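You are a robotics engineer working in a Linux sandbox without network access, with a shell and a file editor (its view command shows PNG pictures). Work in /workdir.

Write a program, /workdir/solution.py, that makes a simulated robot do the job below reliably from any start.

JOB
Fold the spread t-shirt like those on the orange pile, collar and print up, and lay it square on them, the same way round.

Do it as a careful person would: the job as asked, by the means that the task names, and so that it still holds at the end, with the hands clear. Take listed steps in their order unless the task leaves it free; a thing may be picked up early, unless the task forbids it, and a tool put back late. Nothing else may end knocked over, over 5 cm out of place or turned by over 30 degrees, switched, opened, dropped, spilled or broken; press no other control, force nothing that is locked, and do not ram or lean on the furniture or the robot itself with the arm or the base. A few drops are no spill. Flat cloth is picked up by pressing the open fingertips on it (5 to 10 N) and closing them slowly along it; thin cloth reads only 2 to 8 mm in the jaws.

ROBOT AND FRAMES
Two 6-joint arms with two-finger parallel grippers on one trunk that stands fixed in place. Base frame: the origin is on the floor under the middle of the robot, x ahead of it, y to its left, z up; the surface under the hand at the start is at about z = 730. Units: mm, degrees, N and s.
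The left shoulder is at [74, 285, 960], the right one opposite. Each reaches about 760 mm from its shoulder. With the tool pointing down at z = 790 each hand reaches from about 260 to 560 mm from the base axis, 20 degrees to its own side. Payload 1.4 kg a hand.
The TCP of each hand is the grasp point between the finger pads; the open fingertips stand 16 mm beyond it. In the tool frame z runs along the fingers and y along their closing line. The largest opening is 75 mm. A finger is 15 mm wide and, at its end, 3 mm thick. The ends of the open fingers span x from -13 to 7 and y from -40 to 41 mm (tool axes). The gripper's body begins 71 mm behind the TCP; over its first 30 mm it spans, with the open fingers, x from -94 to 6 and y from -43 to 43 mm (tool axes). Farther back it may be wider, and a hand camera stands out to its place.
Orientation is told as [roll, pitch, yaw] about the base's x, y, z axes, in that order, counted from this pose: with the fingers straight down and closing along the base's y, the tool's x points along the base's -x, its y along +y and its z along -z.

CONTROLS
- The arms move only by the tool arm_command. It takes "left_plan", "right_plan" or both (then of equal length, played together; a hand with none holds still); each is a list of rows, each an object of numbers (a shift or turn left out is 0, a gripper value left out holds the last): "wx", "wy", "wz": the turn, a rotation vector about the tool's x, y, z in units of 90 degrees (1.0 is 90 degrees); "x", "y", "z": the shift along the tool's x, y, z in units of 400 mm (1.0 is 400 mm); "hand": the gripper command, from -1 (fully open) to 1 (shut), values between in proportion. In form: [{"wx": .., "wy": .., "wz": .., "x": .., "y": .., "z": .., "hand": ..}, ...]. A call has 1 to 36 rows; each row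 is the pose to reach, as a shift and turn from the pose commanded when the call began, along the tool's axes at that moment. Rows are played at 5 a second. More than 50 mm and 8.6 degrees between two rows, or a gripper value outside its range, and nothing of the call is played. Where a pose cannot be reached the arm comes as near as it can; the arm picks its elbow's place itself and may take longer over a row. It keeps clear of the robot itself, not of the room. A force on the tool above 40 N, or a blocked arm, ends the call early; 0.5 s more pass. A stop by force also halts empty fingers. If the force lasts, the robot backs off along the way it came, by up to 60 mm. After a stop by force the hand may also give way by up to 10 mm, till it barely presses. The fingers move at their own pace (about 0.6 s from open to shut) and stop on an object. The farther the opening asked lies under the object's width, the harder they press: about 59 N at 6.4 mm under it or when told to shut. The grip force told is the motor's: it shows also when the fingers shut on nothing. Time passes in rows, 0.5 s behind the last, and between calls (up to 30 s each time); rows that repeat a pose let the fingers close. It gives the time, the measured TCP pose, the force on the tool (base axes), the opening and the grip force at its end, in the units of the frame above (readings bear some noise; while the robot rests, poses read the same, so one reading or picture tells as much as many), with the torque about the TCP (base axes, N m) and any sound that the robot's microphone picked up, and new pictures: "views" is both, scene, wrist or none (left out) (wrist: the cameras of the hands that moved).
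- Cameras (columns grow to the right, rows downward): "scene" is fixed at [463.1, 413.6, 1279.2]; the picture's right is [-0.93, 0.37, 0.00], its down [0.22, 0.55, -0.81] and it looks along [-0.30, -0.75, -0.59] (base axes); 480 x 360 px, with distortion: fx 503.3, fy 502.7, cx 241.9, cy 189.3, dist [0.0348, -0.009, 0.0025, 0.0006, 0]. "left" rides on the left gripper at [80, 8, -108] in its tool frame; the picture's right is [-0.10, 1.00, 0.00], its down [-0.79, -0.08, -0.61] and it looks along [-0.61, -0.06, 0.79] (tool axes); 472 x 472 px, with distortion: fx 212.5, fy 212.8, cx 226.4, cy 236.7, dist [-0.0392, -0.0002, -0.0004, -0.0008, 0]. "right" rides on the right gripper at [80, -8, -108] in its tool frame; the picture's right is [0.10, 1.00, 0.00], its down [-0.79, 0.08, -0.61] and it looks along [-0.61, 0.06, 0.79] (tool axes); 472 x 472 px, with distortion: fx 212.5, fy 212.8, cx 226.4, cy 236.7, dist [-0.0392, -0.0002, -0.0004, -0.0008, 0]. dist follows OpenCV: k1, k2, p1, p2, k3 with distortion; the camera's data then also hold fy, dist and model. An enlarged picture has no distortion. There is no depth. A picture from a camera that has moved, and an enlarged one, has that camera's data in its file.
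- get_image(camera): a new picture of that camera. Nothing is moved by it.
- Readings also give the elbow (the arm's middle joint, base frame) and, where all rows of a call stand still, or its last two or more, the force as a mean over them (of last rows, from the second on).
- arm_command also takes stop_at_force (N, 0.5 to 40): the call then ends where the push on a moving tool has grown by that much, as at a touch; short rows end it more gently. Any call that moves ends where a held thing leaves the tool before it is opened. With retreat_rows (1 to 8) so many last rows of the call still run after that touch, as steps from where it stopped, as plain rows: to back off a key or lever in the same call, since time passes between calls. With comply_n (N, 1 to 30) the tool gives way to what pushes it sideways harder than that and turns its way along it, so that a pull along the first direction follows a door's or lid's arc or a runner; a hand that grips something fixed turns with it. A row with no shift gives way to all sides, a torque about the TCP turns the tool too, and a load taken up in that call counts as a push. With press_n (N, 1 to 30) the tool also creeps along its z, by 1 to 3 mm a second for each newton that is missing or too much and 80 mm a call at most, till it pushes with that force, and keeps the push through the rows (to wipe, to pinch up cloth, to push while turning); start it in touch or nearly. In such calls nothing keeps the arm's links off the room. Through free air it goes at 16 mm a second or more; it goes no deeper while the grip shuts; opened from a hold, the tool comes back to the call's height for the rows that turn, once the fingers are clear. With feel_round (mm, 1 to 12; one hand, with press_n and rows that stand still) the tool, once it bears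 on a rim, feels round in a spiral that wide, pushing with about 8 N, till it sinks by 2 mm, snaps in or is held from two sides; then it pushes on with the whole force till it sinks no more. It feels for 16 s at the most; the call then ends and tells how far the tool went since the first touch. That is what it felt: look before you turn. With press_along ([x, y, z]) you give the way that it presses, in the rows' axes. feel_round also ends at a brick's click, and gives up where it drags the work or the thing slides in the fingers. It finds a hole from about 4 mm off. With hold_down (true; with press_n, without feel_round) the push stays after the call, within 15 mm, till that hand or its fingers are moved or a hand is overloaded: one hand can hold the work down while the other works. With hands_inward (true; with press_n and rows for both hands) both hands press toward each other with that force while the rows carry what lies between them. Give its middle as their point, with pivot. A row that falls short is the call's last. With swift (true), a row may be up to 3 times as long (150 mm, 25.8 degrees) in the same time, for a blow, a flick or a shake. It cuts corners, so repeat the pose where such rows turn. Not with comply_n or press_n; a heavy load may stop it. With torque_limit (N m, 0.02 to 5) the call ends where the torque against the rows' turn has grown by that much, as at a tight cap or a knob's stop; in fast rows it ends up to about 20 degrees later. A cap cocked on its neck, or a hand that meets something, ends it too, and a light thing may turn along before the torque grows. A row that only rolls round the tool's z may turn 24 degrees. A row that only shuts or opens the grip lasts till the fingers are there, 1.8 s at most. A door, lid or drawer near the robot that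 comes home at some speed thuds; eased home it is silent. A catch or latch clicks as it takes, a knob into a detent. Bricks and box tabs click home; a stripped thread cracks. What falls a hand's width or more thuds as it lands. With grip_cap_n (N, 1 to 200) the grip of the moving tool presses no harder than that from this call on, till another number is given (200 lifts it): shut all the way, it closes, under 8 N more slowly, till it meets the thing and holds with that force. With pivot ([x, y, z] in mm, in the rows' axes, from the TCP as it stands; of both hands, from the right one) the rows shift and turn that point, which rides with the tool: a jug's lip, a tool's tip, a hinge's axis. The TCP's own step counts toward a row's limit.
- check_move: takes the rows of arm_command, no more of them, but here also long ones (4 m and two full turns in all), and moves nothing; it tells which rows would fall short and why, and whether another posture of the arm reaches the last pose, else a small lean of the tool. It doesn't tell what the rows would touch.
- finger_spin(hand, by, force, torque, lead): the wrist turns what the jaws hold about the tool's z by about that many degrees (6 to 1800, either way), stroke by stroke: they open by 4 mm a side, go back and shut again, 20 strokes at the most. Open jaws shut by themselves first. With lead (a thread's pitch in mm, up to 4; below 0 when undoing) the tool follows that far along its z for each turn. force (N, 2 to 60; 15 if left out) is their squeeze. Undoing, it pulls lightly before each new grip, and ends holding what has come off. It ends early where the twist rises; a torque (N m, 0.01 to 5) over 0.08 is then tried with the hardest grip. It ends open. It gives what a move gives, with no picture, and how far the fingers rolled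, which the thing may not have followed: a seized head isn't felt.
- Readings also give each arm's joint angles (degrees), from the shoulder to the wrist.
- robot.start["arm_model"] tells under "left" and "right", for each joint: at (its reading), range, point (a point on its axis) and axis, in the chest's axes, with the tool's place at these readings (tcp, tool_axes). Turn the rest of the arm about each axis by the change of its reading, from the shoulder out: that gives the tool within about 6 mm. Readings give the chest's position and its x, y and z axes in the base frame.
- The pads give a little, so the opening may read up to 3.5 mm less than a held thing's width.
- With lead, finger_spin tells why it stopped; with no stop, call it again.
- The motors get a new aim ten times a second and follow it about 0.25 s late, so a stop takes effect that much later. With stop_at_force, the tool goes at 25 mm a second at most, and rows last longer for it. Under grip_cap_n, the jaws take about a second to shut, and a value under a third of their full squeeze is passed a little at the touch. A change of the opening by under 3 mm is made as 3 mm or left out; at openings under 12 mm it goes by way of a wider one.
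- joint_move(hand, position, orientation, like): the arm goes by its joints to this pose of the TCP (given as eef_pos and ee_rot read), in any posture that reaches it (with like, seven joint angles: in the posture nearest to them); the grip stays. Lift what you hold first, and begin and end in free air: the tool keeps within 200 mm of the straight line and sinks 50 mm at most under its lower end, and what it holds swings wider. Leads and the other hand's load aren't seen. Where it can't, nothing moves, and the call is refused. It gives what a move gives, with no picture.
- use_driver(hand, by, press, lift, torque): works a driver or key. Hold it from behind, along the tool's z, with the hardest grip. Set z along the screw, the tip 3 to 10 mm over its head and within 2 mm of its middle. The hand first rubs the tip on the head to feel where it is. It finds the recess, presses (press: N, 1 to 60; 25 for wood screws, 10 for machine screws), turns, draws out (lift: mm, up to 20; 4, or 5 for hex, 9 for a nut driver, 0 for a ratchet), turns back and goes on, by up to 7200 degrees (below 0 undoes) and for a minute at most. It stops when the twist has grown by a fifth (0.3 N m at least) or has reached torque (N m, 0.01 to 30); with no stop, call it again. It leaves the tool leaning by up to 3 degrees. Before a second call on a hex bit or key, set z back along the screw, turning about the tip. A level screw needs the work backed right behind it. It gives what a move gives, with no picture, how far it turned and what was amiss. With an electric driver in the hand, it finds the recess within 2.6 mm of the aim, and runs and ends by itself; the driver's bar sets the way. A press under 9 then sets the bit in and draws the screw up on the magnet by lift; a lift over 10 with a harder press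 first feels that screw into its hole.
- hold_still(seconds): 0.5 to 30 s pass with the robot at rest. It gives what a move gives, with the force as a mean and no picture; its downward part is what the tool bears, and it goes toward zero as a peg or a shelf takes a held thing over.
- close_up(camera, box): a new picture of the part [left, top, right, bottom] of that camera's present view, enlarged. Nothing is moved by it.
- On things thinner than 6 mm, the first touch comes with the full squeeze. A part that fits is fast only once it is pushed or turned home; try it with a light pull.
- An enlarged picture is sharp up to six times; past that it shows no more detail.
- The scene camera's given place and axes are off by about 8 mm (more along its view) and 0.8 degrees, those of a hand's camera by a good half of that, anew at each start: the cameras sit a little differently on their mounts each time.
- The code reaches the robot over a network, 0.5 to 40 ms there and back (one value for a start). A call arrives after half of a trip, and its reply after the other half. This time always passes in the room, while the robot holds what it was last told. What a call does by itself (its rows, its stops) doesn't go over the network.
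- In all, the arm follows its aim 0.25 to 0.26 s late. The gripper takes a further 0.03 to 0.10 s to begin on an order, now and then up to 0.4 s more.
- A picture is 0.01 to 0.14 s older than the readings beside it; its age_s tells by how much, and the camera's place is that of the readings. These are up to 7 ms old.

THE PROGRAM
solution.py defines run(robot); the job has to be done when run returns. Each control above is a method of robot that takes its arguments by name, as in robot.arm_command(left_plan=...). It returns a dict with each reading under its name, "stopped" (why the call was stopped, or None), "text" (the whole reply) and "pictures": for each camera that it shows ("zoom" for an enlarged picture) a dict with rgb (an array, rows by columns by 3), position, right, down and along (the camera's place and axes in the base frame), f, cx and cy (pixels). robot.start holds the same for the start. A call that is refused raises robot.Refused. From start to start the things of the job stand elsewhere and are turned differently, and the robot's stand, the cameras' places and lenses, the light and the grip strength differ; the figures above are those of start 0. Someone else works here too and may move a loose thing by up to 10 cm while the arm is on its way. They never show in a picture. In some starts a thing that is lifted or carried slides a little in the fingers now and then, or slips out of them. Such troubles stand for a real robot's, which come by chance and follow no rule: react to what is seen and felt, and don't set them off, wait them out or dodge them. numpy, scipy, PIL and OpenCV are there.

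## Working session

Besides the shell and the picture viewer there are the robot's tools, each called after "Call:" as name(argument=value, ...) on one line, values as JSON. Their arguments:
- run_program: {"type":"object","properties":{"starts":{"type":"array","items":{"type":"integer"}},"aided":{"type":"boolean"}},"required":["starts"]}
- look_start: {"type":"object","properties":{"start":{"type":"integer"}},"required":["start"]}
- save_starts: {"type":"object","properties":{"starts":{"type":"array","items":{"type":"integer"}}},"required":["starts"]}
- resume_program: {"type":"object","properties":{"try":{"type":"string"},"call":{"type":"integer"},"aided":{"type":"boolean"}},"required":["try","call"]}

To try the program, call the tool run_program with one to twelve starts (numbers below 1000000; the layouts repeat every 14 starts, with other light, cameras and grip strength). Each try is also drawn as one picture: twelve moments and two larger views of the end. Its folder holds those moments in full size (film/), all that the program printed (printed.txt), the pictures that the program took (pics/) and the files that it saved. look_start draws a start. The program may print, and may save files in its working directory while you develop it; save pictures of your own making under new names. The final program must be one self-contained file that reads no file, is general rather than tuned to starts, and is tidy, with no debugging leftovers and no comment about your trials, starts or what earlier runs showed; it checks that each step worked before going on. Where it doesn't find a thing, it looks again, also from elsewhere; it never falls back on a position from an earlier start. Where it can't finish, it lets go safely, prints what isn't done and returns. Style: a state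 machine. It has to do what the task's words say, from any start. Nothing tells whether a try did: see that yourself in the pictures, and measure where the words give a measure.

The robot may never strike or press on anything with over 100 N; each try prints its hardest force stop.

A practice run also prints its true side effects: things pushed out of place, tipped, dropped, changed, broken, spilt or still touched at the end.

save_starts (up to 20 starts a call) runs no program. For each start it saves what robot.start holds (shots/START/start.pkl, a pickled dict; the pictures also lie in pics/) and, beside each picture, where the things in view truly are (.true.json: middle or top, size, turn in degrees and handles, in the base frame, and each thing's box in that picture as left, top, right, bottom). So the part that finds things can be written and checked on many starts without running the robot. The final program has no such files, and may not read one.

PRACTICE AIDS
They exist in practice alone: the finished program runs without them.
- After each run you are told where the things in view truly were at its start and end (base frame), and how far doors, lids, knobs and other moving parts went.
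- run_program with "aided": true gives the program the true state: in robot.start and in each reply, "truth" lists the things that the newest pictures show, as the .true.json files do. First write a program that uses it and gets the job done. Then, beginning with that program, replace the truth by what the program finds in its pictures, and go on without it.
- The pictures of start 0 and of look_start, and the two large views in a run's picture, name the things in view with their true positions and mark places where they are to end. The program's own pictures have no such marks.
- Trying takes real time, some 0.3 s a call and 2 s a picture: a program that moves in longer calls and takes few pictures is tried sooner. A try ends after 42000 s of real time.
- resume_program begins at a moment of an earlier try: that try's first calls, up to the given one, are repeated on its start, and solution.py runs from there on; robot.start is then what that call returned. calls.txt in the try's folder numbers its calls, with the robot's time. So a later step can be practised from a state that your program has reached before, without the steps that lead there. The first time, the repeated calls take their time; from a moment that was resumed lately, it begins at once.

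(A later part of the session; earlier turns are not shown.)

View /workdir/tmp/a.png

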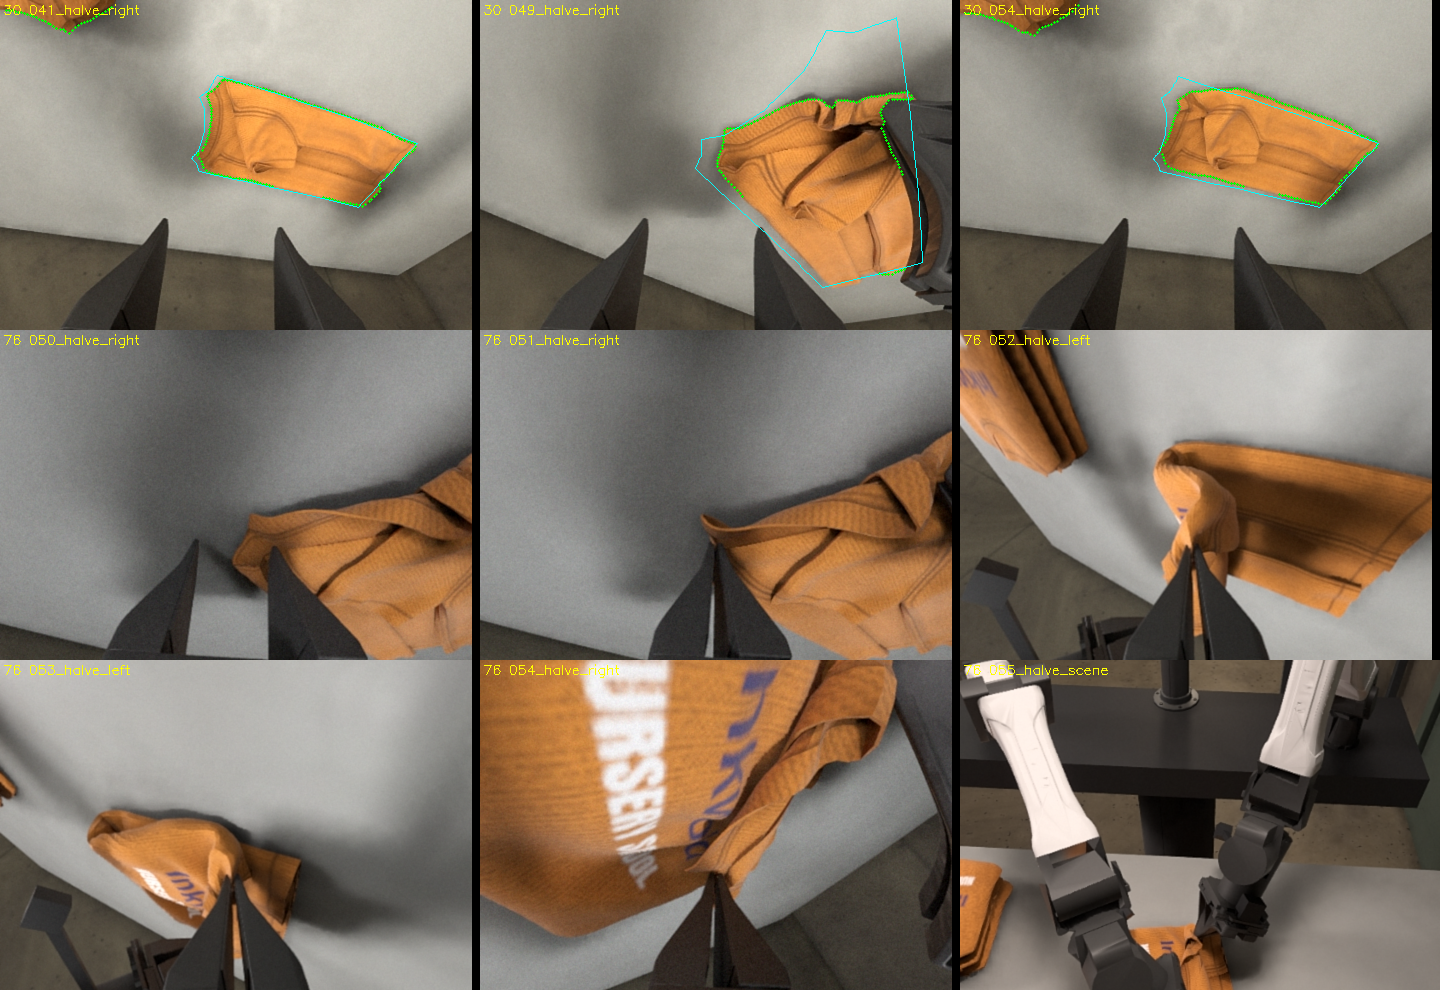

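```bash
cd /workdir && ls && wc -l p*.py
```

```text
__pycache__
build.sh
cal.py
cal2.py
cal3.py
core.py
dev.py
kin.py
mock.py
mont.py
p1_head.py
p2_arm.py
p3_vision.py
p4_motion.py
p5_job.py
per.py
pics
runs
shots
show.py
solution.py
stage.py
start0
t1.py
t10.py
t10f.py
t11.py
t12.py
t13.py
t14.py
t15.py
t16.py
t17.py
t18.py
t19.py
t2.py
t3.py
t4.py
t5.py
t6.py
t7.py
t8.py
t9.py
tmp
vis.py
wrap.py
   85 p1_head.py
  166 p2_arm.py
  264 p3_vision.py
  111 p4_motion.py
  580 p5_job.py
   60 per.py
 1266 total
```

```bash
cd /workdir && cat p1_head.py p2_arm.py
```

```text
"""Fold a spread t-shirt and lay it on the pile of folded ones.

The shirt lies print up.  The steps, each checked in the hand cameras' pictures:

  survey   find the shirt and the pile; calibrate both arms on the shirt's outline
  shift    slide the shirt under a fingertip until both hands can reach one fold line
  flip     lift it by that line and lay it down crosswise, print down, that side folded in
  side     fold the other side in
  halve    fold the hem up to the shoulders
  carry    lift it by that fold and lay it on the pile, print up
  inspect  compare it with the pile, and set it right if need be

Units are mm and degrees.  On the shirt, u runs from the collar to the hem and v across.
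"""
from collections import namedtuple

import cv2
import numpy as np
from scipy.spatial.transform import Rotation

SIDES = ("left", "right")
UP = np.array([0.0, 0.0, 1.0])
TABLE = 730.0
CLOTH = TABLE + 3.0

# Half of the garment's pattern as (u, v), from the back of the neck round to the hem.
PATTERN = np.array([(15, 0), (10.6, 32.6), (0, 50.2), (11, 61.3), (48.7, 151), (89.3, 224),
                    (103.7, 238), (184.7, 187), (165.8, 149), (400, 148)])
LENGTH, HALF_BODY = PATTERN[-1]


class Trouble(Exception):
    """A step cannot be carried out."""


# ---------------------------------------------------------------- geometry

def unit(v):
    return v / np.linalg.norm(v)


def cross(a, b):
    return np.array([a[1] * b[2] - a[2] * b[1], a[2] * b[0] - a[0] * b[2], a[0] * b[1] - a[1] * b[0]])


def wrap(degrees):
    return (degrees + 180.0) % 360.0 - 180.0


def heading(degrees):
    return np.array([np.cos(np.radians(degrees)), np.sin(np.radians(degrees))])


def bearing(v):
    return np.degrees(np.arctan2(v[1], v[0]))


def turn(vector):
    """Rotation matrix of a rotation vector in degrees."""
    return cv2.Rodrigues(np.radians(np.asarray(vector, float)))[0]


def turn_of(matrix):
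    return Rotation.from_matrix(matrix).as_rotvec(degrees=True)


def tool(yaw, tilt=0.0, roll=0.0):
    """Tool axes: fingers down, rolled about the finger's width, tilted about the closing line, yawed."""
    return turn([0, 0, yaw]) @ turn([0, -tilt, 0]) @ turn([roll, 0, 0]) @ np.diag([-1.0, 1.0, -1.0])


def at(xy, z):
    return np.array([xy[0], xy[1], z], float)


def place(pose, uv):
    """Base-frame xy of points given in the frame (x, y, direction of u)."""
    c, s = heading(pose[2])
    return np.asarray(uv, float) @ np.array([[c, s], [-s, c]]) + pose[:2]


def local(pose, xy):
    c, s = heading(pose[2])
    return (np.asarray(xy, float) - pose[:2]) @ np.array([[c, -s], [s, c]])


# ---------------------------------------------------------------- arms

JOINTS = [0, 1, 3, 4, 5, 6]
FINGERTIP = np.array([-3.0, 0.0, 16.0])
CAMERA = np.array([85.0, 0.0, -112.0])
SIGHT = unit(np.array([-0.2, 0.0, 1.0]))  # the middle of what a hand camera sees past the fingers
SHELF = np.array([(-500, -440, 0), (150, 440, 850)], float)  # the robot's own stand
FOOT_RADIUS, FOOT_TOP = 45.0, 960.0
FRICTION_LAG = np.array([0.3, 1.1, 0.8, 0.9, 0.75, 0.9])  # degrees by which each joint trails its command
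COMPLIANCE = np.array([0.65, 0.65, 0.65, 1.7, 3.0, 3.0])  # degrees by which each joint yields to 1 N m
HAND_BALLS = np.array([(0, 0, 0, 12), (-12, 0, -40, 25), (-45, 0, -85, 50), (-45, 45, -70, 38), (-45, -45, -70, 38),
                       (-44, 0, -125, 35), (10, 0, -124, 10), (45, 0, -118, 10), (*CAMERA, 24)], float)


class Arm:
    """One arm: closed-form kinematics, its calibration, and the pose it was last told."""

    def __init__(self, side, start):
        self.side = side
        model = start["arm_model"][side]
        chest, axes = np.array(start["chest position"]), np.array(start["chest axes"]).T
        points = np.array(model["point"])[JOINTS] @ axes.T + chest
        lines = np.array(model["axis"])[JOINTS] @ axes.T
        tcp, R = axes @ model["tcp"] + chest, axes @ np.array(model["tool_axes"]).T
        wrist = points[5] + lines[5] * ((points[4] - points[5]) @ lines[5])
        self.base = points[0]
        self.shoulder = np.linalg.norm((points[1] - points[0])[:2]), points[1][2]
        self.links = [np.linalg.norm(b - a) for a, b in zip(points[1:4], (points[2], points[3], wrist))]
        self.wrist = R.T @ (wrist - tcp)
        angles, _, own = self.posture(tcp, R)
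        sign = np.sign((own * lines).sum(1))
        ends = sign[:, None] * (np.array(model["range"])[JOINTS] - np.array(model["at"])[JOINTS, None])
        self.limits = np.sort(ends, axis=1) + angles[:, None]
        self.error = np.zeros(12)  # six joint offsets, then the camera mount's turn and shift
        self.lag = np.zeros(6)
        self.read(start)
        self.told = self.goal = self.reading

    def posture(self, p, R):
        """Joint angles, points and axes for a tool pose; out of reach, the arm is straight."""
        upper, fore, neck = self.links
        wrist, z = p + R @ self.wrist, R[:, 2]
        out = unit(at(wrist - self.base, 0))
        across = cross(UP, out)
        drop = unit(z - across * (z @ across))
        shoulder = at(self.base + out * self.shoulder[0], self.shoulder[1])
        end = wrist - neck * drop
        span = np.linalg.norm(end - shoulder)
        bend = np.arccos(np.clip((span ** 2 - upper ** 2 - fore ** 2) / (2 * upper * fore), -1, 1))
        first = (np.arctan2((end - shoulder) @ out, (end - shoulder)[2])
                 - np.arctan2(fore * np.sin(bend), upper + fore * np.cos(bend)))
        elbow = shoulder + upper * (np.sin(first) * out + np.cos(first) * UP)
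        swing = cross(across, drop)
        angles = wrap(np.degrees([np.arctan2(out[1], out[0]), first, bend,
                                  np.arctan2(drop @ out, drop[2]) - first - bend,
                                  np.arctan2(cross(drop, z) @ swing, drop @ z),
                                  np.arctan2(cross(swing, R[:, 0]) @ z, swing @ R[:, 0])]))
        return (angles, np.array([self.base, shoulder, elbow, end, wrist, wrist]),
                np.array([UP, across, across, across, swing, z]))

    def clears(self, p, R):
        """True if the pose keeps the hand off the robot's stand and off the foot of its own arm."""
        centres = p + HAND_BALLS[:, :3] @ R.T
        stand = np.linalg.norm(centres - np.clip(centres, *SHELF), axis=1)
        foot = np.linalg.norm(centres - np.clip(centres, at(self.base, 0), at(self.base, FOOT_TOP)), axis=1) - FOOT_RADIUS
        return bool(np.all(np.minimum(stand, foot) > HAND_BALLS[:, 3] + 10))

    def reaches(self, p, R):
        """True if the pose is clear and leaves room at every joint."""
        angles = self.posture(p, R)[0]
        return bool(self.clears(p, R) and angles[2] > 30 and np.all(angles > self.limits[:, 0] + 7)
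                    and np.all(angles < self.limits[:, 1] - 7))

    def leanings(self, p, R):
        axis = cross(unit(at(p - self.base, 0)), UP)
        return (turn(axis * lean) @ R for lean in sorted(range(-40, 70, 2), key=abs))

    def touching(self, tip, yaw, most=46, roll=0.0):
        """The most upright pose with the fingertips at tip and room above it, or None."""
        for tilt in sorted(range(-30, most + 1, 2), key=abs):
            R = tool(yaw, 0, roll) @ turn([0, -tilt, 0])
            p = tip - R @ FINGERTIP + UP * 10 * abs(R[2, 0])
            if all(self.reaches(p + UP * lift, R) for lift in (-25, 0, 60)):
                return p, R
        return None

    def holding(self, tip, R):
        """The pose with the fingertips at tip, leaned from R in the arm's plane no more than it takes."""
        for leaned in self.leanings(tip, R):
            if self.reaches(tip - leaned @ FINGERTIP, leaned):
                return tip - leaned @ FINGERTIP, leaned
        raise Trouble(f"the {self.side} hand cannot reach {np.round(tip)}")

    def viewing(self, point, yaw, distance):
        """A pose from which the hand's camera has the point in plain view."""
        for R in self.leanings(point, tool(yaw)):
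            p = point - R @ (SIGHT * distance + CAMERA)
            if self.reaches(p, R):
                return p, R
        raise Trouble(f"the {self.side} camera cannot be brought over {np.round(point)}")

    def balls(self, p, R):
        """Centres and radii of balls that cover the arm."""
        _, (_, shoulder, elbow, end, wrist, _), axes = self.posture(p, R)
        chain = np.vstack([np.linspace(shoulder, elbow, 5), np.linspace(elbow, end, 7), wrist, wrist + 40 * axes[4]])
        return (np.vstack([chain, p + HAND_BALLS[:, :3] @ R.T]),
                np.r_[[42] * 5, [35] * 6, 45, 40, 40, HAND_BALLS[:, 3]])

    def twists(self, p, R, point):
        """6 x 6: the turn (degrees) of the tool and the shift of a point on it, per degree of each joint."""
        _, points, axes = self.posture(p, R)
        return np.vstack([axes.T, np.radians(np.cross(axes, point - points)).T])

    def nudged(self, p, R, joints):
        step = self.twists(p, R, p) @ joints
        return p + step[3:], turn(step[:3]) @ R

    def read(self, reply):
        R = Rotation.from_euler("xyz", reply[self.side + "_ee_rot"], degrees=True).as_matrix() @ tool(0)
        self.reading = np.array(reply[self.side + "_eef_pos"], float), R
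        self.angles = reply[self.side + "_joint angles"]
        self.opening = reply[self.side + "_opening"]
        self.force = np.array(reply[self.side + "_force"], float)

    @property
    def pose(self):
        """Where the tool truly is."""
        return self.nudged(*self.reading, self.error[:6])

    @property
    def tip(self):
        p, R = self.pose
        return p + R @ FINGERTIP

    @property
    def holds(self):
        """True if the fingers are shut with cloth between them."""
        return 0.3 < self.opening < 10

    def aims(self, poses):
        """What to command for these true poses, allowing for the joints' offsets and friction."""
        before, result = self.posture(*self.pose)[0], []
        for p, R in poses:
            angles = self.posture(p, R)[0]
            self.lag = np.clip(self.lag + wrap(angles - before), -FRICTION_LAG, FRICTION_LAG)
            result.append(self.nudged(p, R, self.lag - self.error[:6]))
            before = angles
        return result

    def bearing_down(self, pose, force):
        """The command that, instead of this one, pushes the fingertips straight down with this much more force."""
        lever = np.degrees(self.twists(*self.reading, self.reading[0] + self.reading[1] @ FINGERTIP)[5]) / 1000
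        return self.nudged(*pose, -COMPLIANCE * lever * force)

    def row(self, p, R):
        shift = self.told[1].T @ (p - self.told[0]) / 400
        spin = turn_of(self.told[1].T @ R) / 90
        return {key: float(value) for key, value in zip(("x", "y", "z", "wx", "wy", "wz"), (*shift, *spin))}


def gap(arms, poses):
    """The least distance between the two arms in these poses."""
    (a, ra), (b, rb) = (arms[side].balls(*poses[side]) for side in SIDES)
    return (np.linalg.norm(a[:, None] - b, axis=2) - ra[:, None] - rb).min()
```

```bash
cd /workdir && cat p3_vision.py
```

```text
# ---------------------------------------------------------------- pictures

ARM_SPREAD = np.array([1.0, 1.0, 1.8, 2.5, 2.2, 2.2, 0.6, 0.6, 0.6, 4.0, 4.0, 4.0])
HAND_VIEW_SPREAD = np.array([0.5, 0.5, 0.4, 2.5, 2.5, 2.5])
SCENE_VIEW_SPREAD = np.array([0.7, 0.7, 0.7, 7.0, 7.0, 7.0])
FINGER_OUTLINES = ([(155, 190), (192, 190), (188, 300), (30, 310), (70, 265)],
                   [(268, 190), (305, 190), (385, 265), (420, 310), (268, 300)])
SHUT_FINGER_OUTLINE = [(185, 188), (275, 188), (360, 300), (100, 300)]


class View:
    """One picture: its orange patches, their outlines as rays, and the camera's place."""

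    def __init__(self, picture, arm=None):
        self.arm = arm
        self.origin = np.array(picture["position"], float)
        self.axes = np.array([picture["right"], picture["down"], picture["along"]], float).T
        self.lens = np.array([[picture["f"], 0, picture["cx"]],
                              [0, picture.get("fy", picture["f"]), picture["cy"]], [0, 0, 1]])
        self.distortion = np.array(picture.get("dist", np.zeros(5)), float)
        self.rgb = cv2.GaussianBlur(picture["rgb"].astype(np.float32), (0, 0), 0.7)
        self.hidden = np.zeros(self.rgb.shape[:2], np.uint8)
        self.spread = SCENE_VIEW_SPREAD
        if arm:
            self.spread = HAND_VIEW_SPREAD
            R = arm.reading[1]
            mount = np.block([[R, np.zeros((3, 3))], [np.zeros((3, 3)), R]])
            self.coupling = np.hstack([arm.twists(*arm.reading, self.origin), mount])
            self.hidden[298:] = 1
            for outline in FINGER_OUTLINES if arm.opening > 70 else [SHUT_FINGER_OUTLINE]:
                cv2.fillPoly(self.hidden, [np.array(outline)], 1)
            if 15 < arm.opening <= 70:
                cv2.fillPoly(self.hidden, [cv2.convexHull(np.vstack(FINGER_OUTLINES))], 1)
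        orange = self.orange()
        contours = [c for c in cv2.findContours(orange, cv2.RETR_EXTERNAL, cv2.CHAIN_APPROX_NONE)[0]
                    if cv2.contourArea(c) > 200]
        self.cloth = cv2.drawContours(np.zeros_like(orange), contours, -1, 1, -1)
        self.printed = cv2.erode(self.cloth, np.ones((7, 7), np.uint8)) & (1 - orange)
        self.edge = self.rays(np.vstack([np.zeros((0, 2))] + [self.refine(c[:, 0]) for c in contours])[::3])

    def orange(self):
        """The pixels that are much warmer than the grey table; glare pales the cloth, so bright ones need less."""
        red, green, blue = np.moveaxis(self.rgb, 2, 0)
        warmth = (red - blue) / (red + green + blue + 12)
        grey = (warmth < 0.14) & (red + green + blue > 200) & (self.hidden == 0)
        cast = np.median(warmth[grey]) if grey.sum() > 500 else 0.0
        least = cast + np.interp(red, [40, 100, 190, 235], [0.25, 0.19, 0.165, 0.125])
        found = (warmth > least) & (red > 1.08 * green) & (self.hidden == 0)
        return cv2.morphologyEx(found.astype(np.uint8), cv2.MORPH_OPEN, np.ones((3, 3), np.uint8))

    def refine(self, contour):
        """Sub-pixel points where the cloth borders on the table."""
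        along = (np.roll(contour, -3, 0) - np.roll(contour, 3, 0)).astype(float)
        normal = along[:, ::-1] * [-1, 1] / (np.linalg.norm(along, axis=1)[:, None] + 1e-9)
        steps = np.arange(-4, 4.1, 0.5)
        grid = (contour[:, None] + normal[:, None] * steps[:, None]).astype(np.float32)
        profile = cv2.remap(self.rgb, grid[..., 0], grid[..., 1], cv2.INTER_LINEAR)
        inner, outer = profile[:, :3].mean(1), profile[:, -2:].mean(1)
        cast = (outer[:, 0] + 3) / (outer[:, 2] + 3)
        tint = profile[..., 0] - np.clip(cast, 0.6, 1.6)[:, None] * profile[..., 2]
        high, low = tint[:, :3].mean(1), tint[:, -2:].mean(1)
        share = np.clip((tint - low[:, None]) / np.maximum(high - low, 1)[:, None], 0, 1)
        offset = steps[0] - 0.25 + 0.5 * share.sum(1)
        fringe = cv2.dilate(np.pad(self.hidden, 1, constant_values=1), np.ones((9, 9), np.uint8))[1:-1, 1:-1]
        good = ((high - low > 15) & (cast < 1.6) & (np.abs(offset) < 2.5) & (outer.sum(1) > 0.4 * inner.sum(1))
                & (fringe[contour[:, 1], contour[:, 0]] == 0))
        return (contour + normal * offset[:, None])[good]

    def rays(self, pixels):
        if len(pixels) == 0:
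            return np.zeros((0, 3))
        flat = cv2.undistortPoints(np.asarray(pixels, float).reshape(-1, 1, 2), self.lens, self.distortion)[:, 0]
        return np.c_[flat, np.ones(len(flat))]

    def error(self):
        return self.coupling @ self.arm.error if self.arm else np.zeros(6)

    def camera(self, error=None):
        error = self.error() if error is None else error
        return self.origin + error[3:], turn(error[:3]) @ self.axes

    def ground(self, rays, z, error=None):
        """Where rays meet the level z."""
        origin, axes = self.camera(error)
        d = rays @ axes.T
        return origin[:2] + d[:, :2] * ((z - origin[2]) / np.minimum(d[:, 2:], -0.02))

    def pixels(self, xy, z):
        """Where points on the level z appear; far off the picture if they are out of view."""
        origin, axes = self.camera()
        d = (np.concatenate([xy, np.full_like(xy[..., :1], z)], axis=-1) - origin) @ axes
        flat = d[..., :2] / np.maximum(d[..., 2:], 1.0)
        r2 = (flat ** 2).sum(-1, keepdims=True)
        k1, k2 = self.distortion[:2]
        pixel = flat * (1 + k1 * r2 + k2 * r2 ** 2) * self.lens.diagonal()[:2] + self.lens[:2, 2]
        pixel[(r2[..., 0] > 3.5) | (d[..., 2] < 1)] = -9
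        return pixel.astype(np.float32)

    def sample(self, image, xy, z):
        """The image's values at a grid of points on the level z, and which of them are in sight."""
        pixel = self.pixels(xy, z)
        return tuple(cv2.remap(layer, pixel[..., 0], pixel[..., 1], cv2.INTER_NEAREST)
                     for layer in (image, 1 - self.hidden))

    def evidence(self, xy, z):
        """1 where the grid shows cloth, -1 where it shows something else, 0 where it is hidden."""
        cloth, seen = self.sample(self.cloth, xy, z)
        return (2.0 * cloth - 1) * seen

    def ignore(self, polygon, z):
        """Forget the cloth that lies within or close to a polygon."""
        rows, columns = np.nonzero(self.cloth)
        near = depth_in(polygon, self.ground(self.rays(np.c_[columns, rows]), z)) > -20
        self.cloth[rows[near], columns[near]] = 0
        self.hidden[rows[near], columns[near]] = 1
        self.edge = self.edge[depth_in(polygon, self.ground(self.edge, z)) <= -20]

    def keep_edges(self, polygon, z):
        """Forget the outline points that lie outside a polygon."""
        self.edge = self.edge[depth_in(polygon, self.ground(self.edge, z)) > 0]

    def border(self, point, outward, z):
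        """How far beyond a point the cloth ends in this direction, or None if that is not in sight."""
        steps = np.arange(-45, 45, 0.5)
        seen = self.evidence(grid(np.r_[point, bearing(outward)], steps, np.array([-6.0, 0.0, 6.0])), z).mean(1)
        ends = [i for i in range(10, len(steps) - 16) if seen[i - 10:i].min() > 0 and seen[i + 3:i + 16].max() < 0
                and seen[i] <= 0]
        return min(steps[ends], key=abs) if ends else None

    def ink(self, centre, z, radius=80.0):
        """The middle of the print that lies near a point, or None."""
        xy = grid(np.r_[centre, 0], *[np.arange(-radius, radius, 1.5)] * 2)
        found = (self.sample(self.printed, xy, z)[0] > 0) & (np.linalg.norm(xy - centre, axis=2) < radius)
        return xy[found].mean(0) if found.sum() > 60 else None


def depth_in(polygon, points):
    """How far inside a polygon each point lies; negative outside."""
    outline = polygon.astype(np.float32)
    return np.array([cv2.pointPolygonTest(outline, (float(x), float(y)), True) for x, y in points])


def grid(pose, us, vs):
    return place(pose, np.stack(np.meshgrid(us, vs, indexing="ij"), axis=-1))


def nearest_on(polygon, points):
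    """For each point: the nearest side, the place along it, that side's normal and the distance."""
    sides = np.roll(polygon, -1, 0) - polygon
    share = np.clip(((points[:, None] - polygon) * sides).sum(2) / ((sides ** 2).sum(1) + 1e-9), 0, 1)
    away = points[:, None] - polygon - share[..., None] * sides
    side = (away ** 2).sum(2).argmin(1)
    every = np.arange(len(points))
    away = away[every, side]
    distance = np.linalg.norm(away, axis=1)
    return side, share[every, side][:, None], away / (distance[:, None] + 1e-9), distance


def fit(shape, guess, spread, views, learn=False, rough=12.0):
    """Fit shape(parameters) -> (polygon, z) to the outlines in the views.

    Each camera may be a little off; with learn, the arms' calibration is fitted too.  Returns
    the parameters, the calibration and each view's share of outline points that agree.
    """
    n = len(guess)
    arms = sorted({view.arm for view in views if view.arm and learn}, key=lambda arm: arm.side)
    column = {arm: n + 6 * len(views) + 12 * k for k, arm in enumerate(arms)}
    prior = np.concatenate([guess, np.zeros(6 * len(views) + 12 * len(arms))])
    weight = np.concatenate([spread] + [view.spread for view in views] + [ARM_SPREAD] * len(arms)) ** -2.0
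    x = prior.copy()
    for arm in arms:
        x[column[arm]:column[arm] + 12] = arm.error
    for scale in np.r_[np.geomspace(rough, 1.0, 9), 1.0, 1.0]:
        polygon, z = shape(x[:n])
        moved = [shape(x[:n] + 0.01 * step) for step in np.eye(n)]
        normal_matrix, slope, agree = np.diag(weight), weight * (x - prior), []
        for k, view in enumerate(views):
            own = slice(n + 6 * k, n + 6 * k + 6)
            shared = slice(column[view.arm], column[view.arm] + 12) if view.arm in column else None
            error = x[own] + (view.coupling @ x[shared] if shared else view.error())
            points = view.ground(view.edge, z, error)
            side, share, normal, distance = nearest_on(polygon, points)
            origin = view.camera(error)[0]
            ray = np.c_[points - origin[:2], np.full(len(points), z - origin[2])]
            lean = (ray[:, :2] * normal).sum(1) / ray[:, 2]
            plane = np.c_[normal, -lean]
            per_pixel = np.linalg.norm(ray, axis=1) * np.linalg.norm(plane, axis=1) / view.lens[0, 0]
            J = np.zeros((len(points), len(x)))
            J[:, own] = np.c_[np.radians(np.cross(ray, plane)), plane]
            if shared:
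                J[:, shared] = J[:, own] @ view.coupling
            for i, (other, other_z) in enumerate(moved):
                change = (other - polygon) / 0.01
                change = change[side] * (1 - share) + change[(side + 1) % len(polygon)] * share
                J[:, i] = lean * (other_z - z) / 0.01 - (change * normal).sum(1)
            near = distance < 25 + 4 * scale
            noise = np.hypot(per_pixel, 0.8)
            w = near / (1 + (distance / noise / scale) ** 2) / (noise * max(1.5, scale)) ** 2
            normal_matrix += J.T @ (J * w[:, None])
            slope += J.T @ (w * distance)
            agree.append(np.sum(distance < 2.5 * noise) / max(near.sum(), 15))
        x -= np.linalg.solve(normal_matrix, slope)
    return x[:n], {arm: x[column[arm]:column[arm] + 12] for arm in arms}, np.array(agree)


def likeness(views, polygon, z, reach=np.inf):
    """How well an outline parts cloth from table in a band along it, within reach of the cameras: 1 at best."""
    low, high = polygon.min(0) - 40, polygon.max(0) + 40
    xy = grid(np.zeros(3), np.arange(low[0], high[0], 7.0), np.arange(low[1], high[1], 7.0))
    depth = depth_in(polygon, xy.reshape(-1, 2)).reshape(xy.shape[:2])
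    wanted = np.sign(depth) * ((np.abs(depth) > 10) & (np.abs(depth) < 40))
    votes = np.array([wanted * view.evidence(xy, z) * (np.linalg.norm(xy - view.origin[:2], axis=2) < reach)
                      for view in views])
    return float(np.mean([(side * votes).sum() / max(np.abs(side * votes).sum(), 1) for side in (wanted > 0, wanted < 0)]))


def mirrored(half, other=None):
    other = half if other is None else other
    return np.vstack([half, other[:0:-1] * [1, -1]])


def folded_half(top, bottom):
    """Half the pattern with its side folded in along a line from v = top (u = 0) to v = bottom (hem)."""
    u = np.interp(top + (bottom - top) * 0.06, PATTERN[2:7, 1], PATTERN[2:7, 0])
    return np.vstack([PATTERN[:4], [(u, top + (bottom - top) * u / LENGTH), (LENGTH, bottom)]])


def spread_shape(p):
    return place(p, mirrored(PATTERN)), CLOTH


def flipped_shape(p):
    """The shirt with the side at negative v folded in."""
    return place(p, mirrored(PATTERN, folded_half(p[3], p[4]))), CLOTH + 1


def strip_shape(p):
    return place(p, mirrored(folded_half(p[5], p[6]), folded_half(p[3], p[4]))), CLOTH + 4


def folded_shape(p):
    """A shirt folded in two: its pose, then its length, its width and the height of its outline."""
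    half = np.vstack([folded_half(p[4] / 2, p[4] / 2)[:-1], (p[3], p[4] / 2)])
    return place(p, mirrored(half)), p[5]


def search(views, outline, z, angles, cell=8.0):
    """The pose at which an outline best covers the cloth in the views, and how well (1 at best)."""
    xs, ys = np.arange(0, 950, cell), np.arange(-850, 850, cell)
    seen = sum(view.evidence(grid(np.zeros(3), xs, ys), z) for view in views)
    seen = np.clip(seen, -1, 1).astype(np.float32)
    centre, size, best = outline.mean(0), int(340 / cell), (-np.inf, None)
    for angle in angles:
        corners = place(np.array([0, 0, angle]), outline - centre) / cell + size
        inside = cv2.fillPoly(np.zeros((2 * size + 1,) * 2, np.uint8), [np.round(corners[:, ::-1]).astype(np.int32)], 1)
        ring = cv2.dilate(inside, np.ones((9, 9), np.uint8)) - inside
        kernel = inside.astype(np.float32) - ring
        score = cv2.filter2D(seen, -1, kernel / np.abs(kernel).sum(), borderType=cv2.BORDER_CONSTANT)
        i, j = np.unravel_index(score.argmax(), score.shape)
        if score[i, j] > best[0]:
            best = score[i, j], np.r_[place(np.array([xs[i], ys[j], angle]), -centre), angle]
    return best[1], best[0]
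```

```bash
cd /workdir && cat p4_motion.py; cat wrap.py; cat solution.py
```

```text
# ---------------------------------------------------------------- motion

OPEN, SHUT = 75.0, 0.0
HOVER = 85.0
PINCH_FORCE = 7.0
PARK = {"left": (np.array([310.0, 430.0, 990.0]), tool(0, 5)), "right": (np.array([310.0, -430.0, 990.0]), tool(0, 5))}


def raised(pose, lift):
    return pose[0] + UP * lift, pose[1]


def subdivide(starts, routes, step, spin):
    """Rows through the routes' poses, the same number for each hand, none longer than step and spin."""
    paths, last = {side: [] for side in routes}, dict(starts)
    for poses in zip(*routes.values()):
        legs = {side: (p - last[side][0], turn_of(last[side][1].T @ R)) for side, (p, R) in zip(routes, poses)}
        count = max(max(np.linalg.norm(shift) / step, np.linalg.norm(w) / spin) for shift, w in legs.values())
        for side, (shift, w) in legs.items():
            p, R = last[side]
            shares = np.linspace(0, 1, max(1, int(np.ceil(count))) + 1)[1:]
            paths[side] += [(p + shift * share, R @ turn(w * share)) for share in shares]
        last = dict(zip(routes, poses))
    return paths


class Hands:
    """Both arms, moved through true poses in the base frame."""

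    def __init__(self, robot):
        self.robot = robot
        self.arms = {side: Arm(side, robot.start) for side in SIDES}

    def views(self, reply):
        return [View(picture, self.arms.get(name)) for name, picture in reply["pictures"].items()]

    def look(self, *cameras):
        return [view for camera in cameras for view in self.views(self.robot.get_image(camera=camera))]

    def send(self, paths, openings=None):
        """Command these poses row by row; an opening is one width or a width for each row."""
        count = len(next(iter(paths.values())))
        for first in range(0, count, 36):
            plans = {side: [self.arms[side].row(*pose) for pose in path[first:first + 36]]
                     for side, path in paths.items()}
            for side, opening in (openings or {}).items():
                for row, width in zip(plans[side], np.broadcast_to(opening, count)[first:]):
                    row["hand"] = float(1 - 2 * width / OPEN)
            reply = self.robot.arm_command(**{side + "_plan": plan for side, plan in plans.items()})
            for arm in self.arms.values():
                arm.read(reply)
            ended_early = reply["stopped"] or next((key for key in reply if "out of reach" in key), None)
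            for side, path in paths.items():
                self.arms[side].told = self.arms[side].reading if ended_early else path[first:first + 36][-1]
            if ended_early:
                for side in paths:
                    self.arms[side].goal = self.arms[side].pose
                raise Trouble(ended_early)

    def move(self, routes, openings=None, step=42.0, spin=7.5, rest=0):
        """Go through each hand's poses in straight lines."""
        paths = subdivide({side: self.arms[side].goal for side in routes}, routes, step, spin)
        aims = {side: self.arms[side].aims(path + path[-1:] * rest) for side, path in paths.items()}
        for side, route in routes.items():
            self.arms[side].goal = route[-1]
        self.send(subdivide({side: self.arms[side].told for side in routes}, aims, 49.0, 8.4), openings)

    def possible(self, routes):
        """True if the robot itself sees no trouble in going through these poses."""
        plans = {side + "_plan": [arm.row(*arm.nudged(*pose, -arm.error[:6])) for pose in routes[side]]
                 for side, arm in self.arms.items()}
        return "fall short" not in self.robot.check_move(**plans)["text"]

    def go(self, poses, openings=None, **pace):
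        self.move({side: [pose] for side, pose in poses.items()}, openings, **pace)

    def reset(self):
        """Command each arm, in free air, to where it reads, so that its commanded pose is known exactly."""
        for side, arm in self.arms.items():
            p, R = arm.told = arm.reading
            orientation = Rotation.from_matrix(R @ tool(0).T).as_euler("xyz", degrees=True)
            arm.read(self.robot.joint_move(hand=side, position=p.tolist(), orientation=orientation.tolist(), like=arm.angles))
            arm.goal = arm.pose

    def grip(self, openings):
        self.send({side: [self.arms[side].told] * np.size(width) for side, width in openings.items()}, openings)

    def slide(self, shifts, openings):
        """Shift hands that bear on something, a row for each shift, without changing their push."""
        paths = {side: [(self.arms[side].told[0] + shift, self.arms[side].told[1]) for shift in rows] for side, rows in shifts.items()}
        for side, rows in shifts.items():
            self.arms[side].goal = self.arms[side].goal[0] + rows[-1], self.arms[side].goal[1]
        self.send(paths, openings)

    def press(self, poses, force):
        """Come down from above onto these poses and bear on what lies there with about this force."""
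        self.go({side: raised(pose, 25) for side, pose in poses.items()}, step=28.0)
        self.go({side: raised(pose, 12) for side, pose in poses.items()})
        arms = [self.arms[side] for side in poses]
        idle = {arm: np.clip(arm.force[2], -1, 3) for arm in arms}
        aims = {arm.side: arm.aims([raised(poses[arm.side], 3)]) for arm in arms}
        for arm in arms:
            arm.goal = poses[arm.side]
            aims[arm.side].append(arm.bearing_down(aims[arm.side][0], force))
        for _ in range(4):
            self.send(subdivide({arm.side: arm.told for arm in arms}, aims, 12.0, 4.0))
            short = {arm: np.clip(force + idle[arm] - arm.force[2], -4, 4) for arm in arms}
            if max(map(abs, short.values())) < 2.0:
                break
            aims = {arm.side: [arm.bearing_down(arm.told, 0.8 * short[arm])] for arm in arms}
"""Development wrapper: logs, pickles and variants around core.py."""
import os, pickle, time, traceback, glob, re, shutil
import numpy as np, cv2
import core
np.set_printoptions(precision=1,suppress=True,linewidth=200)
def log(*a):
    with open('log.txt','a') as f: print(*[round(float(x),2) if isinstance(x,float) else x for x in a],file=f)
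class Spy:
    def __init__(s,robot): s.r=robot; s.start=robot.start; s.Refused=robot.Refused; s.job=None; s.state='start'; s.n=0; s.k=0; s.trace=[]; s.t0=time.time(); s.last=robot.start; s.keep(robot.start)
    def keep(s,rep):
        for name,pic in (rep.get('pictures') or {}).items():
            d={k:v for k,v in rep.items() if k not in('pictures','text','arm_model')}; d['cam']=name
            d['pic']=dict(pic,rgb=cv2.imencode('.png',pic['rgb'][...,::-1])[1])
            if s.job: d['error']={h:a.error.copy() for h,a in s.job.arms.items()}
            pickle.dump(d,open('v_%03d_%s_%s.pkl'%(s.k,s.state,name),'wb')); s.k+=1
        for t in rep.get('truth') or []:
            if 'neck' in t:
                now=np.r_[t['centre'],t['top_z'],t['neck'],np.ravel([c[:2] for c in t['own_corners']])].astype(int)
                if np.abs(now-s.__dict__.get('tr',0)).max()>2: s.tr=now; log('      T mid',now[:3],'top',now[3],'neck',now[4:7],'hem',now[7:11],'slv',now[11:])
                break
    def __getattr__(s,name):
        f=getattr(s.r,name)
        def call(**kw):
            s.n+=1
            try: rep=f(**kw)
            except s.Refused as e: log('REFUSED',name,e); raise
            if name=='get_image': pass
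            elif name=='check_move': log('  check',rep['text'][:200]); return rep
            elif name=='joint_move': log('  joint_move',kw['hand'],rep['stopped'])
            else:
                out=[]
                for h in core.SIDES:
                    if h+'_plan' in kw:
                        a=s.job.arms[h]; r=kw[h+'_plan'][-1]; p,R=a.told
                        told=(p+R@np.array([r['x'],r['y'],r['z']])*400,R@core.turn(np.array([r['wx'],r['wy'],r['wz']])*90))
                        a.read(rep); s.trace.append(dict(n=s.n,state=s.state,side=h,told=told,before=a.told,reading=a.reading,goal=a.goal,pose=a.pose,F=rep[h+'_force'],M=rep[h+'_wrist_torque'],press='press_n' in kw,rows=len(kw[h+'_plan']),op=rep[h+'_opening'],stop=rep['stopped']))
                        out.append('%s tip%s err%s told%s F%s op %.1f/%.0f'%(h[0],a.tip.round().astype(int).tolist(),(a.pose[0]-a.goal[0]).round().astype(int).tolist(),(told[0]-a.reading[0]).round().astype(int).tolist(),np.round(rep[h+'_force']).astype(int).tolist(),rep[h+'_opening'],rep[h+'_grip_force']))
                log('  #%d t%.1f r%d %s%s'%(s.n,rep['time_s'],time.time()-s.t0,'P ' if 'press_n' in kw else '',' | '.join(out).replace(', ',',')),'STOP '+rep['stopped'] if rep['stopped'] else '')
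                pickle.dump(s.trace,open('trace.pkl','wb'))
            s.last={**{k:v for k,v in s.last.items() if k not in('pictures','truth')},**rep}; s.keep(s.last)
            return rep
        return call
def key(rep): return '%.1f_%.1f_%.1f'%(rep['time_s'],rep['left_eef_pos'][0],rep['right_eef_pos'][0])
def main(robot,vary=None,until=None):
    start=int(re.search(r'start(\d+)',os.getcwd()).group(1)); shutil.copy(core.__file__,'core_used.py')
    if vary: log('variant',vary(start))
    core.Job.note=lambda self,*a: log('  >',*a); core.Job.note_look=lambda self,*c: self.hands.look(*c); core.Job.note_pile=lambda self: self.pile_view(self.pile_middle)
    spy=Spy(robot); state='survey'
    if robot.start['time_s']>1:
        saved=[pickle.load(open(f,'rb')) for f in glob.glob('/workdir/runs/*_start%d/state_*.pkl'%start)]
        t,state,blob=min(saved,key=lambda d:abs(d[0]-robot.start['time_s'])); job=pickle.loads(blob); job.hands.robot=spy; log('resumed',t,robot.start['time_s'],state)
    else: job=core.Job(spy)
    spy.job=job; n=0
    try:
        while state and state!=until and n<40:
            log('==',state,'after call',spy.n); spy.state=state; n+=1
            job.hands.robot=None; pickle.dump((spy.last['time_s'],state,pickle.dumps(job)),open('state_%02d_%s.pkl'%(n,state),'wb')); job.hands.robot=spy
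            state=job.step(state) if hasattr(job,'step') else getattr(job,state)()
    except Exception as e:
        log(traceback.format_exc()); print(state,repr(e)[:150])
    print('end',state,'t=%.0f real=%.0f'%(spy.last['time_s'],time.time()-spy.t0))
import sys; sys.path.insert(0,'/workdir')
import wrap, core
L=[dict(LEFT_GRIP=(135,-135,22,3,10)),dict(LEFT_GRIP=(150,-120,22,3,10),LEFT_CORNER=(20,9)),dict(LEFT_GRIP=(140,-130,22,0,5))]
H=[dict(),dict(DRAW=(310,92),ARC_UP=[(185,92),(135,92)],ARC_DOWN=[(90,80),(58,52)]),dict(ARC_UP=[(230,100),(185,95),(135,100)],ARC_DOWN=[(90,90),(58,55)],SPREAD=5)]
V={k:{**L[k%3],**H[k//3%3]} for k in range(14)}
D={k:getattr(core,k) for v in V.values() for k in v}
def vary(s):
    v=V.get(s%14,{})
    for k,x in {**D,**v}.items(): setattr(core,k,x)
    return {k:x for k,x in v.items()}
def run(robot): wrap.main(robot,vary)
```

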